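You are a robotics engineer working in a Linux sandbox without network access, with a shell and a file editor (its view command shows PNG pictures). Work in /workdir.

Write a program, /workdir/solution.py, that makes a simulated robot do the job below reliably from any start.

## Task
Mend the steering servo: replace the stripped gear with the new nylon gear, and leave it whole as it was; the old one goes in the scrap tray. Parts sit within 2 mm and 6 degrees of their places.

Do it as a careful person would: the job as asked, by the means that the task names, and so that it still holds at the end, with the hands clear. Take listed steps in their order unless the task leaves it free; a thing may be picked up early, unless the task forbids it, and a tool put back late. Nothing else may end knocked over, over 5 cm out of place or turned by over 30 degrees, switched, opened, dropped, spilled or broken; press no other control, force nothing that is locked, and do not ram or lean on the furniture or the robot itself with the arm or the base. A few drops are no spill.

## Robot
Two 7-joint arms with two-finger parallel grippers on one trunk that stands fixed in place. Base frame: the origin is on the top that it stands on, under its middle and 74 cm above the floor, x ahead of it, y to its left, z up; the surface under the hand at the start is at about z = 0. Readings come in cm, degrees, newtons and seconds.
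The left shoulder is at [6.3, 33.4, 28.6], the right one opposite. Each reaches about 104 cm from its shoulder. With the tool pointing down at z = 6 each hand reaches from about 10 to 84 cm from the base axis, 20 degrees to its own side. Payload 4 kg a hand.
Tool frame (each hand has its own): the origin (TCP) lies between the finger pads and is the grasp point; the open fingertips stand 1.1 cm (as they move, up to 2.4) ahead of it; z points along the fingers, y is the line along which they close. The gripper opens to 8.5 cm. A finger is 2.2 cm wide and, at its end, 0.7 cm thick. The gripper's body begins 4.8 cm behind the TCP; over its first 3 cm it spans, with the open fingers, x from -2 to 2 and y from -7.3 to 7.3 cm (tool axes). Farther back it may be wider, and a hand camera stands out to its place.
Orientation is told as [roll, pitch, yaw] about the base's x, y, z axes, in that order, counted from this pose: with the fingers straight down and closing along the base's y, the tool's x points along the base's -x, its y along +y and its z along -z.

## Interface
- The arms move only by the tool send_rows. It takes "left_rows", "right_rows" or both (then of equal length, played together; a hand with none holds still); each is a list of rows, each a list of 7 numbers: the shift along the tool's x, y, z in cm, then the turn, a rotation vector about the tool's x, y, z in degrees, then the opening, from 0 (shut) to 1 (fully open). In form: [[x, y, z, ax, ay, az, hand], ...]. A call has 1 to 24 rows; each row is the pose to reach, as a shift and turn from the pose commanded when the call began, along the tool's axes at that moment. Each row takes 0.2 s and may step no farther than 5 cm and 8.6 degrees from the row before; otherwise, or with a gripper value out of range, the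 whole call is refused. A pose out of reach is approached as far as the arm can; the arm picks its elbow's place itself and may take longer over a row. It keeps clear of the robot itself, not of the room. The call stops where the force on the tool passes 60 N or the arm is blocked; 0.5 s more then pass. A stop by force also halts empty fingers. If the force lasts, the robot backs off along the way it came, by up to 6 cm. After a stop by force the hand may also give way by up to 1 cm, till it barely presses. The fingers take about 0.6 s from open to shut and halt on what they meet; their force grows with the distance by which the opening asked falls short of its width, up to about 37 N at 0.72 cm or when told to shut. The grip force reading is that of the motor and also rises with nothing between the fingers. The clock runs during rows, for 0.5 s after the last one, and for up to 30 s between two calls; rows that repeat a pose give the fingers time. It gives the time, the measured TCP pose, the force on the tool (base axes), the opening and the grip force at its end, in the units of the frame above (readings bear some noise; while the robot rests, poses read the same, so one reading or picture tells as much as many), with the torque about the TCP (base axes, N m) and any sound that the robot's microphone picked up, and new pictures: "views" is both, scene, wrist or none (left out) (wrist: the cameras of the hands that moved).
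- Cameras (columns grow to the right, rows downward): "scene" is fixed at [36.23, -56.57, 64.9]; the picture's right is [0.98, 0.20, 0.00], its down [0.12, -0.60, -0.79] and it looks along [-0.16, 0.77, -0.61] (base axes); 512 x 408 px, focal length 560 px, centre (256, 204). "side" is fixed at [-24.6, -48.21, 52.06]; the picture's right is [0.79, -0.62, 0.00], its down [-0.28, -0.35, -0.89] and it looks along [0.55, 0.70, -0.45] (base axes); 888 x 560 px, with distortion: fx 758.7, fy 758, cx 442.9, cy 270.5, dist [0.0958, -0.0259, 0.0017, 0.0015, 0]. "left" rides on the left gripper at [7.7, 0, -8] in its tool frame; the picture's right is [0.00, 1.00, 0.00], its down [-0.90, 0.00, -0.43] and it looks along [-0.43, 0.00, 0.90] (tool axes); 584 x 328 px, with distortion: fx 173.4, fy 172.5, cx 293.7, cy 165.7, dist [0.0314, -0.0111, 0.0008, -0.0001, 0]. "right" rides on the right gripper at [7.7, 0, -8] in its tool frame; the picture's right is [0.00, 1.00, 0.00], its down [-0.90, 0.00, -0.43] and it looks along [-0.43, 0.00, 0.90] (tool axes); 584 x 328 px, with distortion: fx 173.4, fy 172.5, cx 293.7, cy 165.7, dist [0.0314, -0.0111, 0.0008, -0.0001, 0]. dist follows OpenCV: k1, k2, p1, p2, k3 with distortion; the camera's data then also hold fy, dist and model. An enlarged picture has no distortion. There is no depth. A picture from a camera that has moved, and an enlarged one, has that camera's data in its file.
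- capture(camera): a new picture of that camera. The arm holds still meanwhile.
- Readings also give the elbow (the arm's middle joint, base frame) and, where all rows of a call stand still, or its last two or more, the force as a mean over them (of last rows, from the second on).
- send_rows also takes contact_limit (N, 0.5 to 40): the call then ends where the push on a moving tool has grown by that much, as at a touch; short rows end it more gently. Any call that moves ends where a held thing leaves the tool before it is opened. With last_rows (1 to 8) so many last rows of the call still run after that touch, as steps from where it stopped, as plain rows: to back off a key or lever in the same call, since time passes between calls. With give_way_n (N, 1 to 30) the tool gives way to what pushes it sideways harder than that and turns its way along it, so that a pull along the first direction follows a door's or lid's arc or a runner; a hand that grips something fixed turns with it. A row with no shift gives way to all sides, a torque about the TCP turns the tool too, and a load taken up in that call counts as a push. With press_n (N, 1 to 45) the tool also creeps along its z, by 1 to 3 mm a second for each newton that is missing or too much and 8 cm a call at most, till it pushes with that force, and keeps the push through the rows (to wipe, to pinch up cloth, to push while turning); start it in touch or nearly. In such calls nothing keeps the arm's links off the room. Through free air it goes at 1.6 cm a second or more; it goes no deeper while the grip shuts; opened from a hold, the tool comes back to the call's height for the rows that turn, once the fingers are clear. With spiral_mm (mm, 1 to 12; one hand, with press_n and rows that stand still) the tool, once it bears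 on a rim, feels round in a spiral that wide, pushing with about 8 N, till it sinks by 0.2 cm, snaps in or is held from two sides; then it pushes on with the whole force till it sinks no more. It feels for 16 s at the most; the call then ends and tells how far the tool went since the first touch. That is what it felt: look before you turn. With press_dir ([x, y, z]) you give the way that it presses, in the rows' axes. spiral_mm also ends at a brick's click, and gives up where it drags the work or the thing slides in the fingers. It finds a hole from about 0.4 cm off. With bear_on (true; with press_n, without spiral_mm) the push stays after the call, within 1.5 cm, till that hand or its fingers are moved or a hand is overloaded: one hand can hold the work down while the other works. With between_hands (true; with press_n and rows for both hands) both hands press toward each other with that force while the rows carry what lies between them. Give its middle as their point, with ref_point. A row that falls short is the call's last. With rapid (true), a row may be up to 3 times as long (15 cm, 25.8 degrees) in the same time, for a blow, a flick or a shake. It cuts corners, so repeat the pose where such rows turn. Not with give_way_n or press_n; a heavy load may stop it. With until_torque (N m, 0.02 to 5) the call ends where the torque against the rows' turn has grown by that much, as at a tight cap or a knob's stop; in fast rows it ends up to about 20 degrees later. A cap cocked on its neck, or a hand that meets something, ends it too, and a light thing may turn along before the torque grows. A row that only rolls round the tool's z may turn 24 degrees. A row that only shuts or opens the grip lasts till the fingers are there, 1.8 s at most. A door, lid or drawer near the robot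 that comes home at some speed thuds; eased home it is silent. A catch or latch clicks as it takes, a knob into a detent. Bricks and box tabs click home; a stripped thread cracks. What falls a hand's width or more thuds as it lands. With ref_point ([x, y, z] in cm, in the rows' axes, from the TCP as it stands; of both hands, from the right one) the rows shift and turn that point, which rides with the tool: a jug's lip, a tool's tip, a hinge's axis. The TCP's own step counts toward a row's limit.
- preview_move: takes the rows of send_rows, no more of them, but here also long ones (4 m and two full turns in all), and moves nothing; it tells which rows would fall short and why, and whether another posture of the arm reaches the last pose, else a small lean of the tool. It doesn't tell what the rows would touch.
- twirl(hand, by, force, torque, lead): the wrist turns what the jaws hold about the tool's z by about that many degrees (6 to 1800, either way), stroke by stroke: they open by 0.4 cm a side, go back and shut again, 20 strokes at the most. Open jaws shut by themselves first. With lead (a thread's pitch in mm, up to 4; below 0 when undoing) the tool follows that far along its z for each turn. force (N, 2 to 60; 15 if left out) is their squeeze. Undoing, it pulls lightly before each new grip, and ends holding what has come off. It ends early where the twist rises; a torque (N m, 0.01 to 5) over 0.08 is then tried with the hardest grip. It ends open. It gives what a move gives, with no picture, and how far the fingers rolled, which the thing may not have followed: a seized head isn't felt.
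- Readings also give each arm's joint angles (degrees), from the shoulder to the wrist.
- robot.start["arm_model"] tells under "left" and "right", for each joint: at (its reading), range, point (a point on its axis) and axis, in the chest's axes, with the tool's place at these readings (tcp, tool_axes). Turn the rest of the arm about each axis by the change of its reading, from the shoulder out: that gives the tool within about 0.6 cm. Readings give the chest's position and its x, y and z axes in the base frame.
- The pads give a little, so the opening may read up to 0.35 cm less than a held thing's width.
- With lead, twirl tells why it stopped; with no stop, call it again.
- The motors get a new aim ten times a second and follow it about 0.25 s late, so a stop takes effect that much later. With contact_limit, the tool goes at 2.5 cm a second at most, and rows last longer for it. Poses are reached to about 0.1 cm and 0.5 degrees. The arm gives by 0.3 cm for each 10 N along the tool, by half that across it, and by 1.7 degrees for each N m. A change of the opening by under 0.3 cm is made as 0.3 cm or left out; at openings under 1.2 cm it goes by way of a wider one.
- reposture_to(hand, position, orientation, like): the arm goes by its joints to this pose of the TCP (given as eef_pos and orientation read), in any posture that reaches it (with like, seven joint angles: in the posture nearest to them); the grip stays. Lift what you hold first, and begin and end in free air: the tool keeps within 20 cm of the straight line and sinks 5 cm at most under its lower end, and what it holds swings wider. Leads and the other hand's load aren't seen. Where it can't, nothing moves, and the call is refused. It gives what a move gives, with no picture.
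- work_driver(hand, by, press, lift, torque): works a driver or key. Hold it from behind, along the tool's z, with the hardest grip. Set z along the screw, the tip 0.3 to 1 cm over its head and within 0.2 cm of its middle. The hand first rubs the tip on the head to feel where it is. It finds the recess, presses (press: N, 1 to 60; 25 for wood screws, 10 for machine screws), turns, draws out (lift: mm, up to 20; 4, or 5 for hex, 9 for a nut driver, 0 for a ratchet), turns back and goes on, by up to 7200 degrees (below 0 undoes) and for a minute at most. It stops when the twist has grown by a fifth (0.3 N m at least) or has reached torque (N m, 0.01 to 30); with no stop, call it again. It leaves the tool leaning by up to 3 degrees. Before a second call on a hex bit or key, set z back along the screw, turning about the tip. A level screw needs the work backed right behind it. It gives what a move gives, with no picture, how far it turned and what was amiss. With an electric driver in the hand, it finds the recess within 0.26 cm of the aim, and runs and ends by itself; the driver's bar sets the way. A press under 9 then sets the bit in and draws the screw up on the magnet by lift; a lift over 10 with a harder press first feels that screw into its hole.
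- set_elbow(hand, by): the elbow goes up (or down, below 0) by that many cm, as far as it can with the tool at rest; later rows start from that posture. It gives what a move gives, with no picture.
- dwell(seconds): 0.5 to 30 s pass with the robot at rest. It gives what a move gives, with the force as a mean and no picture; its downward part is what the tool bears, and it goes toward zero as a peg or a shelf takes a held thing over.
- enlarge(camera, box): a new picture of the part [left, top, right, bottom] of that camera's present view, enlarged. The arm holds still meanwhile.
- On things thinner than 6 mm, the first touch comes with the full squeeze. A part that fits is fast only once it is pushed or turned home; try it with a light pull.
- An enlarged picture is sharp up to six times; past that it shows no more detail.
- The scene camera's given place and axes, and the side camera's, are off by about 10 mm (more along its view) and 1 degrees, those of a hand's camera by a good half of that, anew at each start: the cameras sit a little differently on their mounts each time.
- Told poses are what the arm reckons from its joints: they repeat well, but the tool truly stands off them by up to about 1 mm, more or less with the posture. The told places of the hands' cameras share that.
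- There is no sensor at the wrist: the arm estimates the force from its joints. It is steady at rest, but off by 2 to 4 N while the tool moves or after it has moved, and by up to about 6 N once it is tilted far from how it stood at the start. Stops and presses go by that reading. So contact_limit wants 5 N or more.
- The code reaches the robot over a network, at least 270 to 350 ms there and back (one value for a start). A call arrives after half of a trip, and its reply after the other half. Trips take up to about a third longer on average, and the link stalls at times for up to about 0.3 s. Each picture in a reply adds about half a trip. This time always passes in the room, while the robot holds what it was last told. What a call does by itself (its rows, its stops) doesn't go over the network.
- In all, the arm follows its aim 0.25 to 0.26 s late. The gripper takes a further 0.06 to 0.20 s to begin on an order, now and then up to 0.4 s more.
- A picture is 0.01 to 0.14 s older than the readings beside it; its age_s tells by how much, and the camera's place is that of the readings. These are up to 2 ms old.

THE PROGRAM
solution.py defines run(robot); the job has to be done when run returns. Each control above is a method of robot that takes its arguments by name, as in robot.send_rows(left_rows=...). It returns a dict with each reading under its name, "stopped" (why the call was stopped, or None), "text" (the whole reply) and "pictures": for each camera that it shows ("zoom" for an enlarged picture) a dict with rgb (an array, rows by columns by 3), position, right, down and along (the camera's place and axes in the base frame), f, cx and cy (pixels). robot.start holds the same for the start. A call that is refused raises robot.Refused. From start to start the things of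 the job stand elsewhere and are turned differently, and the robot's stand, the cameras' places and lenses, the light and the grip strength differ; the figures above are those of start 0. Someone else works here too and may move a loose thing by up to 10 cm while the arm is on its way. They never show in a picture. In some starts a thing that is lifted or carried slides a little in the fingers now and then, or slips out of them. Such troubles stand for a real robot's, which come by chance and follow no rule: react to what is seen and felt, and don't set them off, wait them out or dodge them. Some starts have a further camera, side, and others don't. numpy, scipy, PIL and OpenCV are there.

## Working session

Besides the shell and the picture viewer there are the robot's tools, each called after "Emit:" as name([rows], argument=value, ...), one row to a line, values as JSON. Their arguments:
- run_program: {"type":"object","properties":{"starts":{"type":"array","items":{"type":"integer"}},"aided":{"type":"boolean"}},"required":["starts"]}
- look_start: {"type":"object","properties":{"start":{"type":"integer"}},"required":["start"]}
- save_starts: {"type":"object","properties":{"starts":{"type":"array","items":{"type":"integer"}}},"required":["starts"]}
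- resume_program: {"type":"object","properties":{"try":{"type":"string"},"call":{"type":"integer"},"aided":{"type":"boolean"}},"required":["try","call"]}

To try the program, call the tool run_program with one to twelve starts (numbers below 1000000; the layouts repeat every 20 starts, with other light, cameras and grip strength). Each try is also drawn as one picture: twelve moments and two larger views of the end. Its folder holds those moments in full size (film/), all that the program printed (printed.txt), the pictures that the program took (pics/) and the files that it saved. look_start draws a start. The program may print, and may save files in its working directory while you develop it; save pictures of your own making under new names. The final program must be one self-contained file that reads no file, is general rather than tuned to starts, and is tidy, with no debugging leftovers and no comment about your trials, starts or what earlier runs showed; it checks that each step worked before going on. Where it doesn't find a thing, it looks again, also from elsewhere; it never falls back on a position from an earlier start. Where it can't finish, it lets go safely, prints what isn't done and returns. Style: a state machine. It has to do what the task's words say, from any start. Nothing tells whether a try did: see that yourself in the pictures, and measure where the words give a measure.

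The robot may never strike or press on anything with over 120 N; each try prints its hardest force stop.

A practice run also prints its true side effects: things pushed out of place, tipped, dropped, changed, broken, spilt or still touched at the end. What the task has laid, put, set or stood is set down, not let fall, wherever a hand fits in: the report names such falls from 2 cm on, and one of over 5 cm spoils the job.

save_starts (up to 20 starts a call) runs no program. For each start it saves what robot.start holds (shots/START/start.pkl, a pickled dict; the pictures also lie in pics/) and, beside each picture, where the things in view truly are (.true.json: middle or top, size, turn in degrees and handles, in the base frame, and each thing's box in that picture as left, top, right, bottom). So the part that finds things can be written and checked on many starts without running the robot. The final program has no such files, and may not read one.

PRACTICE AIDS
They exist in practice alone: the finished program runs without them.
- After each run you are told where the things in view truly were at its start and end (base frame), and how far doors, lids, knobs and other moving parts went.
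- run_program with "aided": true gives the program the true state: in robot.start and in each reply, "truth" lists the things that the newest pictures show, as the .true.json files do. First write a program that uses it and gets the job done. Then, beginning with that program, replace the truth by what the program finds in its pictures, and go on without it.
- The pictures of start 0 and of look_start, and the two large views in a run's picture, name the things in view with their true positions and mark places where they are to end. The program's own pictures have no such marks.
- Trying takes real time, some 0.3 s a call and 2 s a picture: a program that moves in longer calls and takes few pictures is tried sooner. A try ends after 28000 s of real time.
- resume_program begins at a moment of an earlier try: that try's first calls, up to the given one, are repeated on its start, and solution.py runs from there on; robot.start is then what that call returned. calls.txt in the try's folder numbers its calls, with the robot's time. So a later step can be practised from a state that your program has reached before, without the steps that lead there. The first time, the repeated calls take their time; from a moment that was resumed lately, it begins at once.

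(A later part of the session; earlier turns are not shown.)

```bash
cd /workdir; python3 -c "
import json,glob
for s in range(20):
    seen={}
    for f in sorted(glob.glob(f'shots/{s}/pics/*.true.json')):
        d=json.load(open(f))
        items = d if isinstance(d,list) else d.get('things',d)
        for it in items:
            seen[it['name']]={k:v for k,v in it.items() if k not in('name','box')}
    print('---',s)
    for k,v in seen.items(): print('  ',k,v)
"
```

```text
--- 0
   steering servo {'centre': [27.2, 9.8, 4.2], 'size': [11.6, 7.2, 6.2], 'yaw': -100.0, 'tilt': 0, 'foot_top_z': [1.1, 7.3]}
   nylon gear {'centre': [23.6, -11.6, 1.9], 'size': [2.3, 2.3, 1.6], 'yaw': -4.0, 'tilt': 0, 'foot_top_z': [1.1, 2.7]}
   gear cover {'centre': [27.3, 10.0, 6.5], 'size': [8.0, 3.5, 2.5], 'yaw': -100.0, 'tilt': 0, 'foot_top_z': [5.2, 7.7]}
   blue servo horn {'centre': [26.9, 8.1, 8.5], 'size': [2.6, 2.6, 1.3], 'yaw': -100.0, 'tilt': 0, 'foot_top_z': [7.9, 9.2]}
   scrap tray {'top': [14.4, -2.9, 1.1], 'size': [7.6, 6.0], 'yaw': -15.0}
   leaflet {'centre': [50.9, 12.0, 13.3], 'size': [42.0, 19.3, 26.5], 'yaw': -94.0, 'tilt': 0, 'foot_top_z': [0.0, 26.5]}
   teal club t-shirt {'centre': [28.2, 60.2, 4.3], 'corners': [[23.3, 47.7, 0.5], [34.9, 51.4, 5.4], [35.1, 71.5, 0.4], [15.9, 67.9, 0.2]], 'top_z': 12.9, 'own_corners': [[27.5, 72.7, 0.9], [29.8, 58.2, 0.2], [17.6, 69.9, 0.3], [34.4, 68.4, 0.1]], 'lies_open': 0.13, 'neck': [25.3, 47.2, 1.1]}
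   repair board {'centre': [25.9, 6.4, 1.4], 'size': [44.0, 19.0, 2.7], 'yaw': -86.0, 'tilt': 0, 'foot_top_z': [0.0, 2.7]}
--- 1
   steering servo {'centre': [35.2, 24.0, 4.2], 'size': [11.6, 7.2, 6.2], 'yaw': -164.0, 'tilt': 0, 'foot_top_z': [1.1, 7.3]}
   nylon gear {'centre': [20.5, 1.9, 1.9], 'size': [2.3, 2.3, 1.6], 'yaw': 172.0, 'tilt': 0, 'foot_top_z': [1.1, 2.7]}
   gear cover {'centre': [35.4, 24.0, 6.5], 'size': [8.0, 3.5, 2.5], 'yaw': -164.0, 'tilt': 0, 'foot_top_z': [5.2, 7.7]}
   blue servo horn {'centre': [33.6, 23.5, 8.5], 'size': [2.6, 2.6, 1.3], 'yaw': -164.0, 'tilt': 0, 'foot_top_z': [7.9, 9.2]}
   scrap tray {'centre': [7.1, 8.2, 2.4], 'size': [8.5, 7.0, 2.6], 'yaw': -55.0, 'tilt': 0, 'foot_top_z': [1.1, 3.7]}
   leaflet {'centre': [44.6, 1.8, 13.3], 'size': [42.0, 19.3, 26.5], 'yaw': -137.0, 'tilt': 0, 'foot_top_z': [0.0, 26.5]}
   repair board {'centre': [26.2, 16.6, 1.4], 'size': [44.0, 19.0, 2.7], 'yaw': -132.0, 'tilt': 0, 'foot_top_z': [0.0, 2.7]}
   teal club t-shirt {'centre': [62.4, 51.0, 4.3], 'corners': [[50.2, 45.5, 0.5], [61.0, 39.9, 5.4], [75.4, 54.0, 0.4], [59.2, 65.1, 0.2]], 'top_z': 12.9, 'own_corners': [[70.8, 60.3, 0.9], [62.2, 48.4, 0.2], [61.9, 65.3, 0.3], [72.7, 52.3, 0.1]], 'lies_open': 0.13, 'neck': [51.2, 43.8, 1.1]}
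--- 2
   steering servo {'centre': [39.9, 14.8, 4.2], 'size': [11.6, 7.2, 6.2], 'yaw': -132.0, 'tilt': 0, 'foot_top_z': [1.1, 7.3]}
   nylon gear {'centre': [30.4, 4.8, 1.9], 'size': [2.3, 2.3, 1.6], 'yaw': 139.0, 'tilt': 0, 'foot_top_z': [1.1, 2.7]}
   gear cover {'centre': [40.0, 14.9, 6.5], 'size': [8.0, 3.5, 2.5], 'yaw': -132.0, 'tilt': 0, 'foot_top_z': [5.2, 7.7]}
   blue servo horn {'centre': [38.7, 13.5, 8.5], 'size': [2.6, 2.6, 1.3], 'yaw': -132.0, 'tilt': 0, 'foot_top_z': [7.9, 9.2]}
   scrap tray {'centre': [23.0, -3.4, 2.4], 'size': [8.5, 7.0, 2.6], 'yaw': -162.0, 'tilt': 0, 'foot_top_z': [1.1, 3.7]}
   leaflet {'centre': [49.5, -11.4, 13.3], 'size': [42.0, 19.3, 26.5], 'yaw': -137.0, 'tilt': 0, 'foot_top_z': [0.0, 26.5]}
   teal club t-shirt {'centre': [69.5, 43.9, 4.3], 'corners': [[57.2, 38.5, 0.5], [68.1, 32.9, 5.4], [82.4, 46.9, 0.4], [66.3, 58.0, 0.2]], 'top_z': 12.9, 'own_corners': [[77.9, 53.2, 0.9], [69.2, 41.3, 0.2], [69.0, 58.2, 0.3], [79.7, 45.3, 0.1]], 'lies_open': 0.13, 'neck': [58.3, 36.7, 1.1]}
   repair board {'centre': [36.0, 10.3, 1.4], 'size': [44.0, 19.0, 2.7], 'yaw': -129.0, 'tilt': 0, 'foot_top_z': [0.0, 2.7]}
--- 3
   steering servo {'centre': [27.1, -4.2, 4.2], 'size': [11.6, 7.2, 6.2], 'yaw': -137.0, 'tilt': 0, 'foot_top_z': [1.1, 7.3]}
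   nylon gear {'centre': [20.5, 4.1, 1.9], 'size': [2.3, 2.3, 1.6], 'yaw': 103.0, 'tilt': 0, 'foot_top_z': [1.1, 2.7]}
   gear cover {'centre': [27.3, -4.1, 6.5], 'size': [8.0, 3.5, 2.5], 'yaw': -137.0, 'tilt': 0, 'foot_top_z': [5.2, 7.7]}
   blue servo horn {'centre': [25.9, -5.4, 8.5], 'size': [2.6, 2.6, 1.3], 'yaw': -137.0, 'tilt': 0, 'foot_top_z': [7.9, 9.2]}
   scrap tray {'centre': [35.3, 6.8, 2.4], 'size': [8.5, 7.0, 2.6], 'yaw': -150.0, 'tilt': 0, 'foot_top_z': [1.1, 3.7]}
   leaflet {'centre': [45.3, -14.7, 13.3], 'size': [42.0, 19.3, 26.5], 'yaw': -139.0, 'tilt': 0, 'foot_top_z': [0.0, 26.5]}
   teal club t-shirt {'centre': [62.4, 36.8, 4.3], 'corners': [[50.2, 31.4, 0.5], [61.0, 25.8, 5.4], [75.4, 39.9, 0.4], [59.2, 50.9, 0.2]], 'top_z': 12.9, 'own_corners': [[70.8, 46.1, 0.9], [62.2, 34.3, 0.2], [61.9, 51.2, 0.3], [72.7, 38.2, 0.1]], 'lies_open': 0.13, 'neck': [51.2, 29.7, 1.1]}
   repair board {'centre': [26.7, 0.1, 1.4], 'size': [44.0, 19.0, 2.7], 'yaw': -132.0, 'tilt': 0, 'foot_top_z': [0.0, 2.7]}
--- 4
   steering servo {'centre': [21.1, 9.0, 4.2], 'size': [11.6, 7.2, 6.2], 'yaw': -152.0, 'tilt': 0, 'foot_top_z': [1.1, 7.3]}
   nylon gear {'centre': [11.9, -18.3, 1.9], 'size': [2.3, 2.3, 1.6], 'yaw': 42.0, 'tilt': 0, 'foot_top_z': [1.1, 2.7]}
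   gear cover {'centre': [21.3, 9.1, 6.5], 'size': [8.0, 3.5, 2.5], 'yaw': -152.0, 'tilt': 0, 'foot_top_z': [5.2, 7.7]}
   blue servo horn {'centre': [19.6, 8.2, 8.5], 'size': [2.6, 2.6, 1.3], 'yaw': -152.0, 'tilt': 0, 'foot_top_z': [7.9, 9.2]}
   scrap tray {'centre': [24.1, -15.0, 2.4], 'size': [8.5, 7.0, 2.6], 'yaw': -92.0, 'tilt': 0, 'foot_top_z': [1.1, 3.7]}
   leaflet {'centre': [47.7, 6.7, 13.3], 'size': [42.0, 19.3, 26.5], 'yaw': -87.0, 'tilt': 0, 'foot_top_z': [0.0, 26.5]}
   repair board {'centre': [20.2, 1.2, 1.4], 'size': [44.0, 19.0, 2.7], 'yaw': -92.0, 'tilt': 0, 'foot_top_z': [0.0, 2.7]}
--- 5
   steering servo {'centre': [32.1, 7.8, 4.2], 'size': [11.6, 7.2, 6.2], 'yaw': -143.0, 'tilt': 0, 'foot_top_z': [1.1, 7.3]}
   nylon gear {'centre': [24.7, 12.2, 1.9], 'size': [2.3, 2.3, 1.6], 'yaw': -45.0, 'tilt': 0, 'foot_top_z': [1.1, 2.7]}
   gear cover {'centre': [32.3, 8.0, 6.5], 'size': [8.0, 3.5, 2.5], 'yaw': -143.0, 'tilt': 0, 'foot_top_z': [5.2, 7.7]}
   blue servo horn {'centre': [30.8, 6.8, 8.5], 'size': [2.6, 2.6, 1.3], 'yaw': -143.0, 'tilt': 0, 'foot_top_z': [7.9, 9.2]}
   scrap tray {'centre': [22.9, -4.1, 2.4], 'size': [8.5, 7.0, 2.6], 'yaw': -66.0, 'tilt': 0, 'foot_top_z': [1.1, 3.7]}
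   leaflet {'centre': [45.9, -8.2, 13.3], 'size': [42.0, 19.3, 26.5], 'yaw': -133.0, 'tilt': 0, 'foot_top_z': [0.0, 26.5]}
   teal club t-shirt {'centre': [62.4, 43.9, 4.3], 'corners': [[50.2, 38.5, 0.5], [61.0, 32.9, 5.4], [75.4, 46.9, 0.4], [59.2, 58.0, 0.2]], 'top_z': 12.9, 'own_corners': [[70.8, 53.2, 0.9], [62.2, 41.3, 0.2], [61.9, 58.2, 0.3], [72.7, 45.3, 0.1]], 'lies_open': 0.13, 'neck': [51.2, 36.7, 1.1]}
   repair board {'centre': [29.4, 9.3, 1.4], 'size': [44.0, 19.0, 2.7], 'yaw': -137.0, 'tilt': 0, 'foot_top_z': [0.0, 2.7]}
--- 6
   steering servo {'centre': [35.4, 12.7, 4.2], 'size': [11.6, 7.2, 6.2], 'yaw': 176.0, 'tilt': 0, 'foot_top_z': [1.1, 7.3]}
   nylon gear {'centre': [23.7, 8.1, 1.9], 'size': [2.3, 2.3, 1.6], 'yaw': -51.0, 'tilt': 0, 'foot_top_z': [1.1, 2.7]}
   gear cover {'centre': [35.6, 12.7, 6.5], 'size': [8.0, 3.5, 2.5], 'yaw': 176.0, 'tilt': 0, 'foot_top_z': [5.2, 7.7]}
   blue servo horn {'centre': [33.7, 12.8, 8.5], 'size': [2.6, 2.6, 1.3], 'yaw': 176.0, 'tilt': 0, 'foot_top_z': [7.9, 9.2]}
   scrap tray {'centre': [14.4, -2.4, 2.4], 'size': [8.5, 7.0, 2.6], 'yaw': 70.0, 'tilt': 0, 'foot_top_z': [1.1, 3.7]}
   leaflet {'centre': [50.0, -7.8, 13.3], 'size': [42.0, 19.3, 26.5], 'yaw': -129.0, 'tilt': 0, 'foot_top_z': [0.0, 26.5]}
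   repair board {'centre': [31.7, 10.0, 1.4], 'size': [44.0, 19.0, 2.7], 'yaw': -129.0, 'tilt': 0, 'foot_top_z': [0.0, 2.7]}
   teal club t-shirt {'centre': [69.5, 43.9, 4.3], 'corners': [[57.2, 38.5, 0.5], [68.1, 32.9, 5.4], [82.4, 46.9, 0.4], [66.3, 58.0, 0.2]], 'top_z': 12.9, 'own_corners': [[77.9, 53.2, 0.9], [69.2, 41.3, 0.2], [69.0, 58.2, 0.3], [79.7, 45.3, 0.1]], 'lies_open': 0.13, 'neck': [58.3, 36.7, 1.1]}
--- 7
   steering servo {'centre': [32.2, 18.0, 4.2], 'size': [11.6, 7.2, 6.2], 'yaw': -91.0, 'tilt': 0, 'foot_top_z': [1.1, 7.3]}
   nylon gear {'centre': [26.2, -12.3, 1.9], 'size': [2.3, 2.3, 1.6], 'yaw': 162.0, 'tilt': 0, 'foot_top_z': [1.1, 2.7]}
   gear cover {'centre': [32.2, 18.2, 6.5], 'size': [8.0, 3.5, 2.5], 'yaw': -91.0, 'tilt': 0, 'foot_top_z': [5.2, 7.7]}
   blue servo horn {'centre': [32.2, 16.3, 8.5], 'size': [2.6, 2.6, 1.3], 'yaw': -91.0, 'tilt': 0, 'foot_top_z': [7.9, 9.2]}
   scrap tray {'centre': [22.3, 4.3, 2.4], 'size': [8.5, 7.0, 2.6], 'yaw': 66.0, 'tilt': 0, 'foot_top_z': [1.1, 3.7]}
   leaflet {'centre': [54.0, 6.2, 13.3], 'size': [42.0, 19.3, 26.5], 'yaw': -86.0, 'tilt': 0, 'foot_top_z': [0.0, 26.5]}
   teal club t-shirt {'centre': [33.1, 55.2, 4.3], 'corners': [[28.3, 42.7, 0.5], [39.9, 46.4, 5.4], [40.1, 66.5, 0.4], [20.9, 62.9, 0.2]], 'top_z': 12.9, 'own_corners': [[32.5, 67.7, 0.9], [34.7, 53.2, 0.2], [22.6, 64.9, 0.3], [39.4, 63.4, 0.1]], 'lies_open': 0.13, 'neck': [30.3, 42.2, 1.1]}
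   repair board {'centre': [30.2, 6.7, 1.4], 'size': [44.0, 19.0, 2.7], 'yaw': -88.0, 'tilt': 0, 'foot_top_z': [0.0, 2.7]}
--- 8
   steering servo {'centre': [33.5, 20.2, 4.2], 'size': [11.6, 7.2, 6.2], 'yaw': -138.0, 'tilt': 0, 'foot_top_z': [1.1, 7.3]}
   nylon gear {'centre': [19.6, 5.9, 0.9], 'size': [2.3, 2.3, 1.6], 'yaw': -162.0, 'tilt': 34, 'foot_top_z': [-0.6, 2.4]}
   gear cover {'centre': [33.6, 20.3, 6.5], 'size': [8.0, 3.5, 2.5], 'yaw': -138.0, 'tilt': 0, 'foot_top_z': [5.2, 7.7]}
   blue servo horn {'centre': [32.2, 19.1, 8.5], 'size': [2.6, 2.6, 1.3], 'yaw': -138.0, 'tilt': 0, 'foot_top_z': [7.9, 9.2]}
   scrap tray {'centre': [33.0, 6.5, 2.4], 'size': [8.5, 7.0, 2.6], 'yaw': -172.0, 'tilt': 0, 'foot_top_z': [1.1, 3.7]}
   teal club t-shirt {'centre': [33.2, 65.2, 4.3], 'corners': [[28.3, 52.7, 0.5], [39.9, 56.4, 5.4], [40.1, 76.5, 0.4], [20.9, 72.9, 0.2]], 'top_z': 12.9, 'own_corners': [[32.5, 77.7, 0.9], [34.8, 63.2, 0.2], [22.6, 74.9, 0.3], [39.4, 73.4, 0.1]], 'lies_open': 0.13, 'neck': [30.3, 52.2, 1.1]}
   repair board {'centre': [31.4, 11.6, 1.4], 'size': [44.0, 19.0, 2.7], 'yaw': -102.0, 'tilt': 0, 'foot_top_z': [0.0, 2.7]}
   leaflet {'centre': [58.4, 16.7, 13.3], 'size': [42.0, 19.3, 26.5], 'yaw': -92.0, 'tilt': 0, 'foot_top_z': [0.0, 26.5]}
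--- 9
   steering servo {'centre': [30.5, 13.5, 4.2], 'size': [11.6, 7.2, 6.2], 'yaw': -126.0, 'tilt': 0, 'foot_top_z': [1.1, 7.3]}
   nylon gear {'centre': [20.1, -9.3, 1.9], 'size': [2.3, 2.3, 1.6], 'yaw': 2.0, 'tilt': 0, 'foot_top_z': [1.1, 2.7]}
   gear cover {'centre': [30.6, 13.7, 6.5], 'size': [8.0, 3.5, 2.5], 'yaw': -126.0, 'tilt': 0, 'foot_top_z': [5.2, 7.7]}
   blue servo horn {'centre': [29.5, 12.2, 8.5], 'size': [2.6, 2.6, 1.3], 'yaw': -126.0, 'tilt': 0, 'foot_top_z': [7.9, 9.2]}
   scrap tray {'centre': [13.5, 1.6, 2.0], 'size': [8.5, 7.0, 2.6], 'yaw': 114.0, 'tilt': 7, 'foot_top_z': [0.0, 3.9]}
   leaflet {'centre': [53.6, 7.2, 13.3], 'size': [42.0, 19.3, 26.5], 'yaw': -90.0, 'tilt': 0, 'foot_top_z': [0.0, 26.5]}
   repair board {'centre': [27.3, 6.5, 1.4], 'size': [44.0, 19.0, 2.7], 'yaw': -100.0, 'tilt': 0, 'foot_top_z': [0.0, 2.7]}
   teal club t-shirt {'centre': [28.2, 60.2, 4.3], 'corners': [[23.3, 47.7, 0.5], [34.9, 51.4, 5.4], [35.1, 71.5, 0.4], [15.9, 67.9, 0.2]], 'top_z': 12.9, 'own_corners': [[27.5, 72.7, 0.9], [29.8, 58.2, 0.2], [17.6, 69.9, 0.3], [34.4, 68.4, 0.1]], 'lies_open': 0.13, 'neck': [25.3, 47.2, 1.1]}
--- 10
   steering servo {'centre': [40.3, 17.1, 4.2], 'size': [11.6, 7.2, 6.2], 'yaw': -137.0, 'tilt': 0, 'foot_top_z': [1.1, 7.3]}
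   nylon gear {'centre': [16.8, -2.7, 1.9], 'size': [2.3, 2.3, 1.6], 'yaw': -78.0, 'tilt': 0, 'foot_top_z': [1.1, 2.7]}
   gear cover {'centre': [40.5, 17.2, 6.5], 'size': [8.0, 3.5, 2.5], 'yaw': -137.0, 'tilt': 0, 'foot_top_z': [5.2, 7.7]}
   blue servo horn {'centre': [39.1, 15.9, 8.5], 'size': [2.6, 2.6, 1.3], 'yaw': -137.0, 'tilt': 0, 'foot_top_z': [7.9, 9.2]}
   scrap tray {'centre': [35.8, -0.1, 2.4], 'size': [8.5, 7.0, 2.6], 'yaw': -34.0, 'tilt': 0, 'foot_top_z': [1.1, 3.7]}
   leaflet {'centre': [49.4, -10.7, 13.3], 'size': [42.0, 19.3, 26.5], 'yaw': -134.0, 'tilt': 0, 'foot_top_z': [0.0, 26.5]}
   repair board {'centre': [34.8, 7.8, 1.4], 'size': [44.0, 19.0, 2.7], 'yaw': -134.0, 'tilt': 0, 'foot_top_z': [0.0, 2.7]}
   teal club t-shirt {'centre': [69.5, 43.9, 4.3], 'corners': [[57.2, 38.5, 0.5], [68.1, 32.9, 5.4], [82.4, 46.9, 0.4], [66.3, 58.0, 0.2]], 'top_z': 12.9, 'own_corners': [[77.9, 53.2, 0.9], [69.2, 41.3, 0.2], [69.0, 58.2, 0.3], [79.7, 45.3, 0.1]], 'lies_open': 0.13, 'neck': [58.3, 36.7, 1.1]}
--- 11
   steering servo {'centre': [35.3, 10.5, 4.2], 'size': [11.6, 7.2, 6.2], 'yaw': -126.0, 'tilt': 0, 'foot_top_z': [1.1, 7.3]}
   nylon gear {'centre': [44.6, 8.3, 1.9], 'size': [2.3, 2.3, 1.6], 'yaw': -176.0, 'tilt': 0, 'foot_top_z': [1.1, 2.7]}
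   gear cover {'centre': [35.4, 10.7, 6.5], 'size': [8.0, 3.5, 2.5], 'yaw': -126.0, 'tilt': 0, 'foot_top_z': [5.2, 7.7]}
   blue servo horn {'centre': [34.3, 9.1, 8.5], 'size': [2.6, 2.6, 1.3], 'yaw': -126.0, 'tilt': 0, 'foot_top_z': [7.9, 9.2]}
   scrap tray {'centre': [27.2, -5.1, 2.4], 'size': [8.5, 7.0, 2.6], 'yaw': 39.0, 'tilt': 0, 'foot_top_z': [1.1, 3.7]}
   leaflet {'centre': [49.6, -11.3, 13.3], 'size': [42.0, 19.3, 26.5], 'yaw': -136.0, 'tilt': 0, 'foot_top_z': [0.0, 26.5]}
   repair board {'centre': [33.9, 9.1, 1.4], 'size': [44.0, 19.0, 2.7], 'yaw': -128.0, 'tilt': 0, 'foot_top_z': [0.0, 2.7]}
--- 12
   steering servo {'centre': [34.3, 14.0, 4.2], 'size': [11.6, 7.2, 6.2], 'yaw': -136.0, 'tilt': 0, 'foot_top_z': [1.1, 7.3]}
   nylon gear {'centre': [21.4, 7.0, 1.9], 'size': [2.3, 2.3, 1.6], 'yaw': 140.0, 'tilt': 0, 'foot_top_z': [1.1, 2.7]}
   gear cover {'centre': [34.4, 14.1, 6.5], 'size': [8.0, 3.5, 2.5], 'yaw': -136.0, 'tilt': 0, 'foot_top_z': [5.2, 7.7]}
   blue servo horn {'centre': [33.1, 12.8, 8.5], 'size': [2.6, 2.6, 1.3], 'yaw': -136.0, 'tilt': 0, 'foot_top_z': [7.9, 9.2]}
   scrap tray {'centre': [28.0, -3.4, 2.4], 'size': [8.5, 7.0, 2.6], 'yaw': 89.0, 'tilt': 0, 'foot_top_z': [1.1, 3.7]}
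   leaflet {'centre': [51.6, -9.1, 13.3], 'size': [42.0, 19.3, 26.5], 'yaw': -138.0, 'tilt': 0, 'foot_top_z': [0.0, 26.5]}
   repair board {'centre': [32.8, 9.1, 1.4], 'size': [44.0, 19.0, 2.7], 'yaw': -124.0, 'tilt': 0, 'foot_top_z': [0.0, 2.7]}
   teal club t-shirt {'centre': [69.5, 43.9, 4.3], 'corners': [[57.2, 38.5, 0.5], [68.1, 32.9, 5.4], [82.4, 46.9, 0.4], [66.3, 58.0, 0.2]], 'top_z': 12.9, 'own_corners': [[77.9, 53.2, 0.9], [69.2, 41.3, 0.2], [69.0, 58.2, 0.3], [79.7, 45.3, 0.1]], 'lies_open': 0.13, 'neck': [58.3, 36.7, 1.1]}
--- 13
   steering servo {'centre': [26.6, 8.5, 4.2], 'size': [11.6, 7.2, 6.2], 'yaw': -85.0, 'tilt': 0, 'foot_top_z': [1.1, 7.3]}
   nylon gear {'centre': [15.6, -5.9, 0.8], 'size': [2.3, 2.3, 1.6], 'yaw': -14.0, 'tilt': 0, 'foot_top_z': [0.0, 1.6]}
   gear cover {'centre': [26.6, 8.7, 6.5], 'size': [8.0, 3.5, 2.5], 'yaw': -85.0, 'tilt': 0, 'foot_top_z': [5.2, 7.7]}
   blue servo horn {'centre': [26.8, 6.8, 8.5], 'size': [2.6, 2.6, 1.3], 'yaw': -85.0, 'tilt': 0, 'foot_top_z': [7.9, 9.2]}
   scrap tray {'centre': [17.0, -15.9, 2.1], 'size': [8.5, 7.0, 2.6], 'yaw': -116.0, 'tilt': 9, 'foot_top_z': [0.0, 4.3]}
   leaflet {'centre': [51.8, -2.0, 13.3], 'size': [42.0, 19.3, 26.5], 'yaw': -89.0, 'tilt': 0, 'foot_top_z': [0.0, 26.5]}
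   repair board {'centre': [25.8, -1.9, 1.4], 'size': [44.0, 19.0, 2.7], 'yaw': -80.0, 'tilt': 0, 'foot_top_z': [0.0, 2.7]}
   teal club t-shirt {'centre': [28.1, 50.2, 4.3], 'corners': [[23.3, 37.7, 0.5], [34.9, 41.4, 5.4], [35.1, 61.5, 0.4], [15.9, 57.9, 0.2]], 'top_z': 12.9, 'own_corners': [[27.4, 62.7, 0.9], [29.7, 48.2, 0.2], [17.6, 59.9, 0.3], [34.4, 58.4, 0.1]], 'lies_open': 0.13, 'neck': [25.3, 37.2, 1.1]}
--- 14
   steering servo {'centre': [29.3, 2.9, 4.2], 'size': [11.6, 7.2, 6.2], 'yaw': -129.0, 'tilt': 0, 'foot_top_z': [1.1, 7.3]}
   nylon gear {'centre': [11.8, 3.9, 0.8], 'size': [2.3, 2.3, 1.6], 'yaw': 175.0, 'tilt': 0, 'foot_top_z': [0.0, 1.6]}
   gear cover {'centre': [29.4, 3.0, 6.5], 'size': [8.0, 3.5, 2.5], 'yaw': -129.0, 'tilt': 0, 'foot_top_z': [5.2, 7.7]}
   blue servo horn {'centre': [28.2, 1.6, 8.5], 'size': [2.6, 2.6, 1.3], 'yaw': -129.0, 'tilt': 0, 'foot_top_z': [7.9, 9.2]}
   scrap tray {'centre': [24.4, -11.9, 2.4], 'size': [8.5, 7.0, 2.6], 'yaw': -52.0, 'tilt': 0, 'foot_top_z': [1.1, 3.7]}
   leaflet {'centre': [46.1, -13.6, 13.3], 'size': [42.0, 19.3, 26.5], 'yaw': -135.0, 'tilt': 0, 'foot_top_z': [0.0, 26.5]}
   teal club t-shirt {'centre': [62.4, 36.8, 4.3], 'corners': [[50.2, 31.4, 0.5], [61.0, 25.8, 5.4], [75.4, 39.9, 0.4], [59.2, 50.9, 0.2]], 'top_z': 12.9, 'own_corners': [[70.8, 46.1, 0.9], [62.2, 34.3, 0.2], [61.9, 51.2, 0.3], [72.7, 38.2, 0.1]], 'lies_open': 0.13, 'neck': [51.2, 29.7, 1.1]}
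   repair board {'centre': [28.9, 0.7, 1.4], 'size': [44.0, 19.0, 2.7], 'yaw': -137.0, 'tilt': 0, 'foot_top_z': [0.0, 2.7]}
--- 15
   steering servo {'centre': [41.0, 11.2, 4.2], 'size': [11.6, 7.2, 6.2], 'yaw': -129.0, 'tilt': 0, 'foot_top_z': [1.1, 7.3]}
   nylon gear {'centre': [22.3, 12.2, 0.8], 'size': [2.3, 2.3, 1.6], 'yaw': -149.0, 'tilt': 0, 'foot_top_z': [0.0, 1.6]}
   gear cover {'centre': [41.1, 11.4, 6.5], 'size': [8.0, 3.5, 2.5], 'yaw': -129.0, 'tilt': 0, 'foot_top_z': [5.2, 7.7]}
   blue servo horn {'centre': [39.9, 9.9, 8.5], 'size': [2.6, 2.6, 1.3], 'yaw': -129.0, 'tilt': 0, 'foot_top_z': [7.9, 9.2]}
   scrap tray {'centre': [29.8, -5.9, 2.4], 'size': [8.5, 7.0, 2.6], 'yaw': -153.0, 'tilt': 0, 'foot_top_z': [1.1, 3.7]}
   leaflet {'centre': [51.9, -8.2, 13.3], 'size': [42.0, 19.3, 26.5], 'yaw': -134.0, 'tilt': 0, 'foot_top_z': [0.0, 26.5]}
   repair board {'centre': [35.4, 7.3, 1.4], 'size': [44.0, 19.0, 2.7], 'yaw': -132.0, 'tilt': 0, 'foot_top_z': [0.0, 2.7]}
   teal club t-shirt {'centre': [69.5, 43.9, 4.3], 'corners': [[57.2, 38.5, 0.5], [68.1, 32.9, 5.4], [82.4, 46.9, 0.4], [66.3, 58.0, 0.2]], 'top_z': 12.9, 'own_corners': [[77.9, 53.2, 0.9], [69.2, 41.3, 0.2], [69.0, 58.2, 0.3], [79.7, 45.3, 0.1]], 'lies_open': 0.13, 'neck': [58.3, 36.7, 1.1]}
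--- 16
   steering servo {'centre': [38.2, 16.9, 4.2], 'size': [11.6, 7.2, 6.2], 'yaw': -167.0, 'tilt': 0, 'foot_top_z': [1.1, 7.3]}
   nylon gear {'centre': [22.5, 14.4, 0.9], 'size': [2.3, 2.3, 1.6], 'yaw': -16.0, 'tilt': 34, 'foot_top_z': [-0.5, 2.3]}
   gear cover {'centre': [38.4, 16.9, 6.5], 'size': [8.0, 3.5, 2.5], 'yaw': -167.0, 'tilt': 0, 'foot_top_z': [5.2, 7.7]}
   blue servo horn {'centre': [36.5, 16.5, 8.5], 'size': [2.6, 2.6, 1.3], 'yaw': -167.0, 'tilt': 0, 'foot_top_z': [7.9, 9.2]}
   scrap tray {'centre': [32.5, 3.1, 2.4], 'size': [8.5, 7.0, 2.6], 'yaw': -80.0, 'tilt': 0, 'foot_top_z': [1.1, 3.7]}
   leaflet {'centre': [49.2, -10.6, 13.3], 'size': [42.0, 19.3, 26.5], 'yaw': -138.0, 'tilt': 0, 'foot_top_z': [0.0, 26.5]}
   repair board {'centre': [33.2, 11.7, 1.4], 'size': [44.0, 19.0, 2.7], 'yaw': -125.0, 'tilt': 0, 'foot_top_z': [0.0, 2.7]}
--- 17
   steering servo {'centre': [33.5, 8.5, 4.2], 'size': [11.6, 7.2, 6.2], 'yaw': -87.0, 'tilt': 0, 'foot_top_z': [1.1, 7.3]}
   nylon gear {'centre': [19.5, -17.7, 1.9], 'size': [2.3, 2.3, 1.6], 'yaw': -100.0, 'tilt': 0, 'foot_top_z': [1.1, 2.7]}
   gear cover {'centre': [33.5, 8.7, 6.5], 'size': [8.0, 3.5, 2.5], 'yaw': -87.0, 'tilt': 0, 'foot_top_z': [5.2, 7.7]}
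   blue servo horn {'centre': [33.6, 6.8, 8.5], 'size': [2.6, 2.6, 1.3], 'yaw': -87.0, 'tilt': 0, 'foot_top_z': [7.9, 9.2]}
   scrap tray {'top': [17.6, -9.4, 1.3], 'size': [7.6, 6.0], 'yaw': 178.0}
   leaflet {'centre': [53.0, -1.1, 13.3], 'size': [42.0, 19.3, 26.5], 'yaw': -91.0, 'tilt': 0, 'foot_top_z': [0.0, 26.5]}
   repair board {'centre': [29.1, 1.4, 1.4], 'size': [44.0, 19.0, 2.7], 'yaw': -95.0, 'tilt': 0, 'foot_top_z': [0.0, 2.7]}
   teal club t-shirt {'centre': [28.1, 50.2, 4.3], 'corners': [[23.3, 37.7, 0.5], [34.9, 41.4, 5.4], [35.1, 61.5, 0.4], [15.9, 57.9, 0.2]], 'top_z': 12.9, 'own_corners': [[27.5, 62.7, 0.9], [29.7, 48.2, 0.2], [17.6, 59.9, 0.3], [34.4, 58.4, 0.1]], 'lies_open': 0.13, 'neck': [25.3, 37.2, 1.1]}
--- 18
   steering servo {'centre': [24.7, 5.5, 4.2], 'size': [11.6, 7.2, 6.2], 'yaw': -82.0, 'tilt': 0, 'foot_top_z': [1.1, 7.3]}
   nylon gear {'centre': [25.4, -5.6, 1.9], 'size': [2.3, 2.3, 1.6], 'yaw': 79.0, 'tilt': 0, 'foot_top_z': [1.1, 2.7]}
   gear cover {'centre': [24.7, 5.7, 6.5], 'size': [8.0, 3.5, 2.5], 'yaw': -82.0, 'tilt': 0, 'foot_top_z': [5.2, 7.7]}
   blue servo horn {'centre': [24.9, 3.8, 8.5], 'size': [2.6, 2.6, 1.3], 'yaw': -82.0, 'tilt': 0, 'foot_top_z': [7.9, 9.2]}
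   scrap tray {'centre': [12.9, -12.7, 2.0], 'size': [8.5, 7.0, 2.6], 'yaw': -160.0, 'tilt': 8, 'foot_top_z': [0.0, 4.1]}
   leaflet {'centre': [54.5, 2.7, 13.3], 'size': [42.0, 19.3, 26.5], 'yaw': -90.0, 'tilt': 0, 'foot_top_z': [0.0, 26.5]}
   repair board {'centre': [26.6, 0.9, 1.4], 'size': [44.0, 19.0, 2.7], 'yaw': -97.0, 'tilt': 0, 'foot_top_z': [0.0, 2.7]}
   teal club t-shirt {'centre': [28.1, 50.2, 4.3], 'corners': [[23.3, 37.7, 0.5], [34.9, 41.4, 5.4], [35.1, 61.5, 0.4], [15.9, 57.9, 0.2]], 'top_z': 12.9, 'own_corners': [[27.4, 62.7, 0.9], [29.7, 48.2, 0.2], [17.6, 59.9, 0.3], [34.4, 58.4, 0.1]], 'lies_open': 0.13, 'neck': [25.3, 37.2, 1.1]}
--- 19
   steering servo {'centre': [31.3, 14.5, 4.2], 'size': [11.6, 7.2, 6.2], 'yaw': -138.0, 'tilt': 0, 'foot_top_z': [1.1, 7.3]}
   nylon gear {'centre': [19.0, 8.3, 1.9], 'size': [2.3, 2.3, 1.6], 'yaw': -60.0, 'tilt': 0, 'foot_top_z': [1.1, 2.7]}
   gear cover {'centre': [31.5, 14.6, 6.5], 'size': [8.0, 3.5, 2.5], 'yaw': -138.0, 'tilt': 0, 'foot_top_z': [5.2, 7.7]}
   blue servo horn {'centre': [30.1, 13.3, 8.5], 'size': [2.6, 2.6, 1.3], 'yaw': -138.0, 'tilt': 0, 'foot_top_z': [7.9, 9.2]}
   scrap tray {'centre': [27.7, -2.6, 2.4], 'size': [8.5, 7.0, 2.6], 'yaw': -96.0, 'tilt': 0, 'foot_top_z': [1.1, 3.7]}
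   leaflet {'centre': [51.6, -8.5, 13.3], 'size': [42.0, 19.3, 26.5], 'yaw': -139.0, 'tilt': 0, 'foot_top_z': [0.0, 26.5]}
   teal club t-shirt {'centre': [69.5, 43.9, 4.3], 'corners': [[57.2, 38.5, 0.5], [68.1, 32.9, 5.4], [82.4, 46.9, 0.4], [66.3, 58.0, 0.2]], 'top_z': 12.9, 'own_corners': [[77.9, 53.2, 0.9], [69.2, 41.3, 0.2], [69.0, 58.2, 0.3], [79.7, 45.3, 0.1]], 'lies_open': 0.13, 'neck': [58.3, 36.7, 1.1]}
   repair board {'centre': [30.1, 7.4, 1.4], 'size': [44.0, 19.0, 2.7], 'yaw': -134.0, 'tilt': 0, 'foot_top_z': [0.0, 2.7]}
```

```bash
cd /workdir; mkdir -p dev; python3 -c "
import pickle, numpy as np, cv2
for k in range(0,20,6):
    ims=[]
    for s in range(k,min(k+6,20)):
        d=pickle.load(open(f'shots/{s}/start.pkl','rb'))
        im=d['pictures']['scene']['rgb'].copy()
        print(s, im.shape, list(d['pictures']), d['pictures']['scene']['position'], d['left_eef_pos'], d['right_eef_pos'], d['left_orientation'], d['right_orientation'], d['chest position'], d['pictures']['right']['rgb'].shape, d['pictures']['right']['f'])
        im=cv2.resize(im,(640,510))
        cv2.putText(im,str(s),(10,30),0,1,(255,0,0),2)
        ims.append(im)
    while len(ims)<6: ims.append(np.zeros_like(ims[0]))
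    m=np.vstack([np.hstack(ims[:3]),np.hstack(ims[3:])])
    cv2.imwrite(f'dev/m{k}.png',m[...,::-1])
"
```

```text
0 (408, 512, 3) ['scene', 'right', 'left', 'side'] [ 36.23 -56.57  64.9 ] [52.27, 34.89, 28.69] [45.29, -7.93, 36.88] [-0.2, -0.1, 0.1] [-0.1, 0.0, 0.0] [-0.03, -0.01, 28.59] (328, 584, 3) 173.4
1 (408, 512, 3) ['scene', 'right', 'left', 'side'] [-63.55   8.89  88.25] [42.74, 44.96, 30.0] [37.05, 6.64, 24.06] [0.0, -0.1, 0.0] [0.0, 0.0, 0.0] [0.01, 0.0, 28.59] (328, 584, 3) 173.4
2 (408, 512, 3) ['scene', 'right', 'left', 'side'] [-18.42   9.47  76.37] [48.07, 44.55, 26.59] [37.56, -2.11, 29.6] [0.0, 0.0, 0.0] [0.0, 0.0, 0.0] [0.0, -0.01, 28.6] (328, 584, 3) 173.4
3 (408, 512, 3) ['scene', 'right', 'left', 'side'] [ -1.93 -32.54  76.87] [49.08, 23.4, 29.73] [41.12, -20.56, 34.16] [-0.1, -0.1, 0.0] [0.1, 0.0, -0.1] [0.0, -0.02, 28.59] (328, 584, 3) 173.4
4 (408, 512, 3) ['scene', 'right', 'left', 'side'] [-14.43  45.88  79.6 ] [40.57, 21.68, 31.91] [49.33, -22.75, 30.1] [0.0, -0.1, 0.0] [0.0, 0.0, 0.0] [-0.02, -0.0, 28.57] (328, 584, 3) 173.4
5 (408, 512, 3) ['scene', 'right', 'left', 'side'] [-46.61  -0.32 101.16] [44.55, 31.19, 33.15] [36.8, -7.69, 32.77] [0.1, -0.1, 0.0] [0.0, -0.1, 0.0] [-0.0, -0.01, 28.59] (328, 584, 3) 173.4
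6 (408, 512, 3) ['scene', 'right', 'left', 'side'] [-11.81 -10.7   81.91] [45.38, 41.31, 34.42] [37.58, -0.14, 28.7] [0.0, -0.1, 0.0] [0.0, 0.1, 0.0] [0.01, 0.01, 28.57] (328, 584, 3) 173.4
7 (408, 512, 3) ['scene', 'right', 'left', 'side'] [-11.4  -28.01  79.53] [42.02, 34.46, 30.25] [37.4, -4.29, 32.58] [-0.1, -0.1, 0.0] [0.1, 0.0, -0.1] [-0.0, 0.01, 28.59] (328, 584, 3) 173.4
8 (408, 512, 3) ['scene', 'right', 'left', 'side'] [ -7.2  -14.19  85.86] [46.64, 59.06, 29.26] [37.66, 0.56, 36.06] [0.0, 0.0, 0.0] [0.1, -0.1, -0.1] [-0.01, -0.01, 28.58] (328, 584, 3) 173.4
9 (408, 512, 3) ['scene', 'right', 'left', 'side'] [ -8.88 -39.4   77.7 ] [51.74, 43.79, 27.3] [37.56, -2.55, 33.84] [0.0, 0.1, 0.0] [0.0, -0.1, 0.0] [0.01, -0.01, 28.59] (328, 584, 3) 173.4
10 (408, 512, 3) ['scene', 'right', 'left', 'side'] [-57.44  -8.27  84.68] [48.71, 39.74, 34.48] [37.54, -2.68, 31.98] [0.1, 0.0, 0.0] [0.0, 0.0, -0.2] [-0.01, -0.01, 28.59] (328, 584, 3) 173.4
11 (408, 512, 3) ['scene', 'right', 'left', 'side'] [-69.85  -0.99 129.67] [37.29, 26.86, 33.38] [36.15, -10.4, 35.81] [0.0, 0.0, 0.0] [0.0, 0.0, 0.0] [0.0, 0.02, 28.59] (328, 584, 3) 173.4
12 (408, 512, 3) ['scene', 'right', 'left', 'side'] [-23.79  16.8   73.61] [43.06, 33.18, 32.67] [37.6, 0.37, 26.89] [0.0, 0.0, 0.0] [0.0, 0.0, 0.0] [0.02, -0.01, 28.58] (328, 584, 3) 173.4
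13 (408, 512, 3) ['scene', 'right', 'left', 'side'] [-31.03 -47.27  60.92] [41.96, 18.83, 32.71] [42.48, -17.63, 35.42] [0.0, 0.0, 0.0] [0.1, -0.1, 0.0] [-0.01, -0.02, 28.57] (328, 584, 3) 173.4
14 (408, 512, 3) ['scene', 'right', 'left', 'side'] [-26.38  12.45  76.86] [49.71, 21.92, 27.58] [43.2, -15.71, 32.49] [0.0, 0.0, 0.1] [0.0, 0.0, 0.0] [0.0, -0.01, 28.57] (328, 584, 3) 173.4
15 (408, 512, 3) ['scene', 'right', 'left', 'side'] [-14.77  20.02  84.45] [46.05, 41.39, 30.62] [37.57, -2.68, 27.76] [0.1, -0.1, -0.2] [0.0, -0.1, 0.0] [0.0, 0.02, 28.59] (328, 584, 3) 173.4
16 (408, 512, 3) ['scene', 'right', 'left', 'side'] [27.76 82.32 57.59] [34.94, 29.76, 35.9] [37.63, -0.21, 33.94] [-0.3, 0.1, 0.0] [0.1, 0.0, -0.1] [0.01, 0.01, 28.59] (328, 584, 3) 173.4
17 (408, 512, 3) ['scene', 'right', 'left', 'side'] [-26.08  45.58  67.21] [40.67, 21.52, 32.64] [49.19, -23.08, 31.65] [0.0, 0.0, 0.0] [0.0, -0.1, -0.1] [-0.0, 0.01, 28.57] (328, 584, 3) 173.4
18 (408, 512, 3) ['scene', 'right', 'left', 'side'] [-25.56 -47.32  67.49] [42.13, 18.37, 32.39] [44.07, -13.1, 32.69] [0.0, 0.0, 0.0] [0.0, 0.0, 0.0] [0.0, -0.0, 28.58] (328, 584, 3) 173.4
19 (408, 512, 3) ['scene', 'right', 'left', 'side'] [-59.21  17.26  87.03] [44.65, 48.83, 27.83] [37.62, 0.16, 35.65] [0.0, 0.0, 0.0] [0.0, 0.0, 0.0] [-0.02, -0.0, 28.59] (328, 584, 3) 173.4
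```

View /workdir/dev/m0.png

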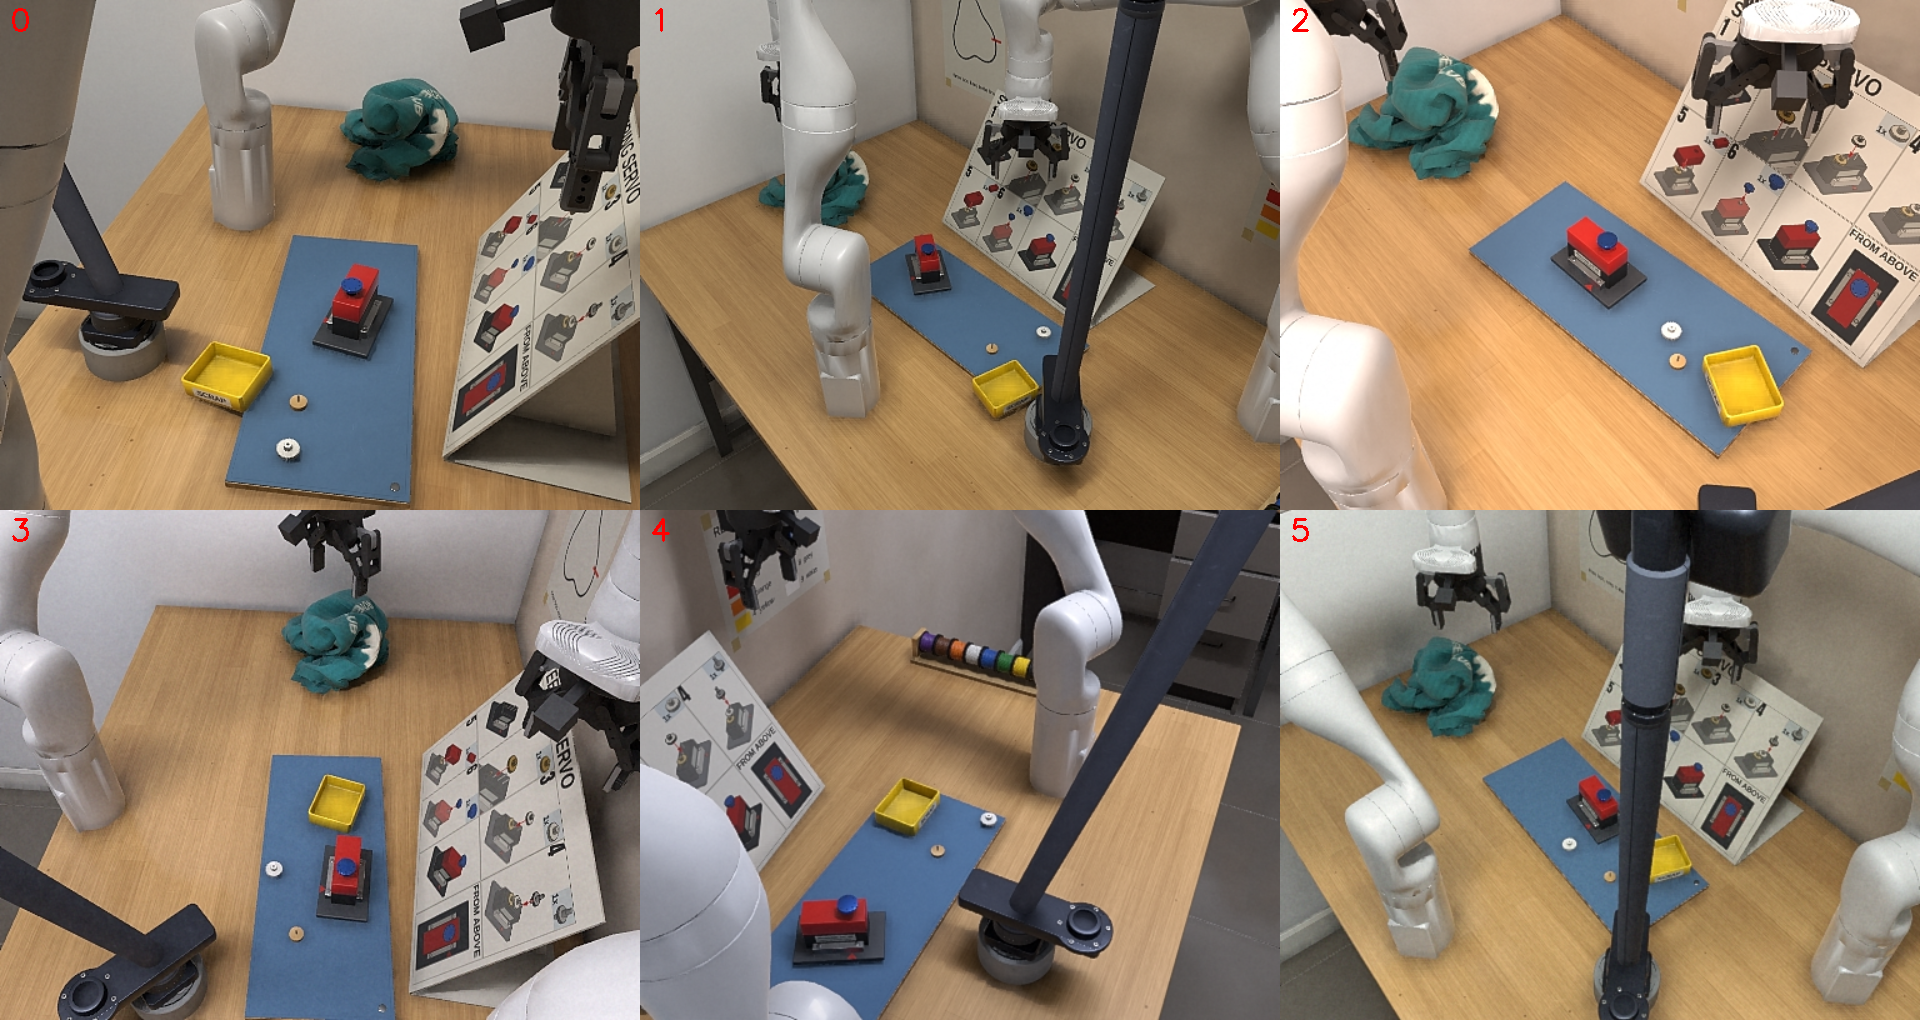

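View /workdir/dev/m12.png

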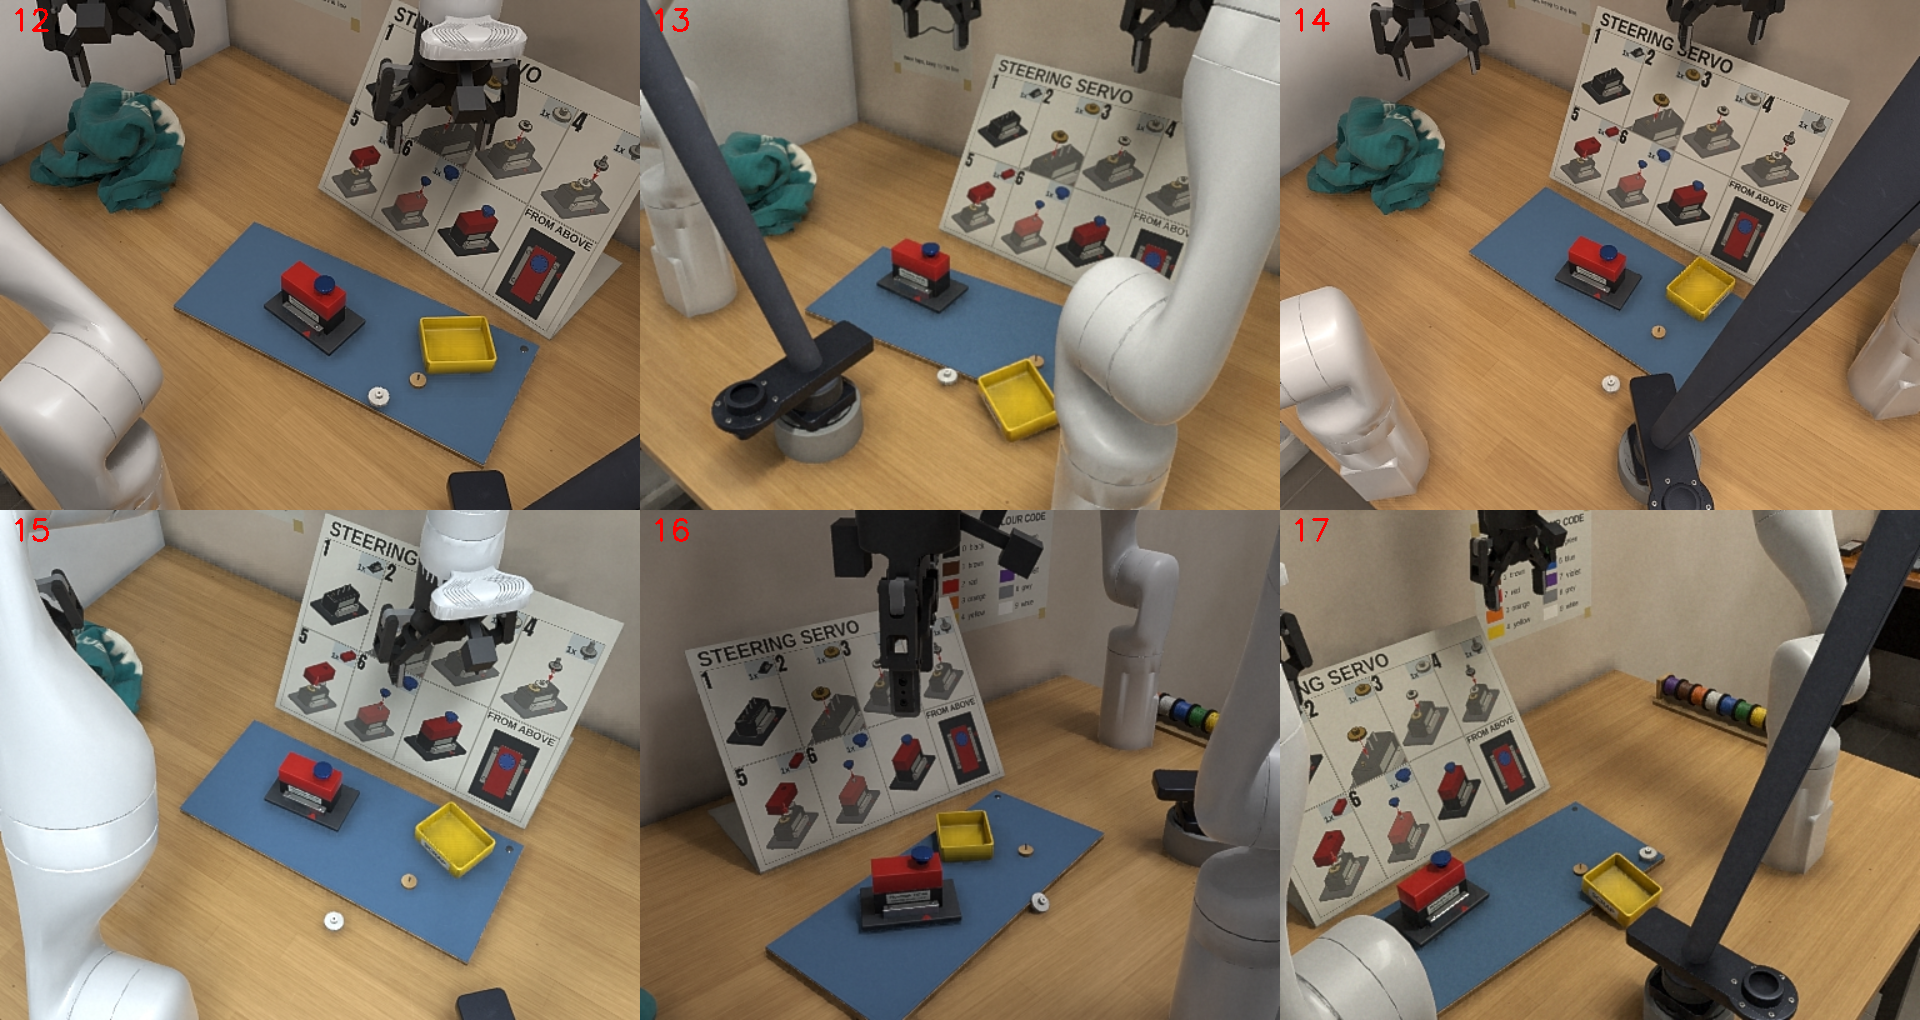

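```bash
cd /workdir; cat > solution.py <<'EOF'
import numpy as np
def run(robot):
    print(robot.start.keys())
    print(robot.start.get('truth'))
    p=robot.start['pictures']['scene']
    # start 12: leaflet
    for box in ([255,60,345,165],[320,70,410,160],[380,70,470,160],[430,80,512,185],[295,110,385,200],[345,150,415,220],[390,180,470,260],[205,200,300,290],[285,285,355,335]):
        r=robot.enlarge(camera='scene',box=box)
        print(r['text'], {k:(v if k!='rgb' else v.shape) for k,v in r['pictures']['zoom'].items()})
EOF
```

```text
(no output)
```

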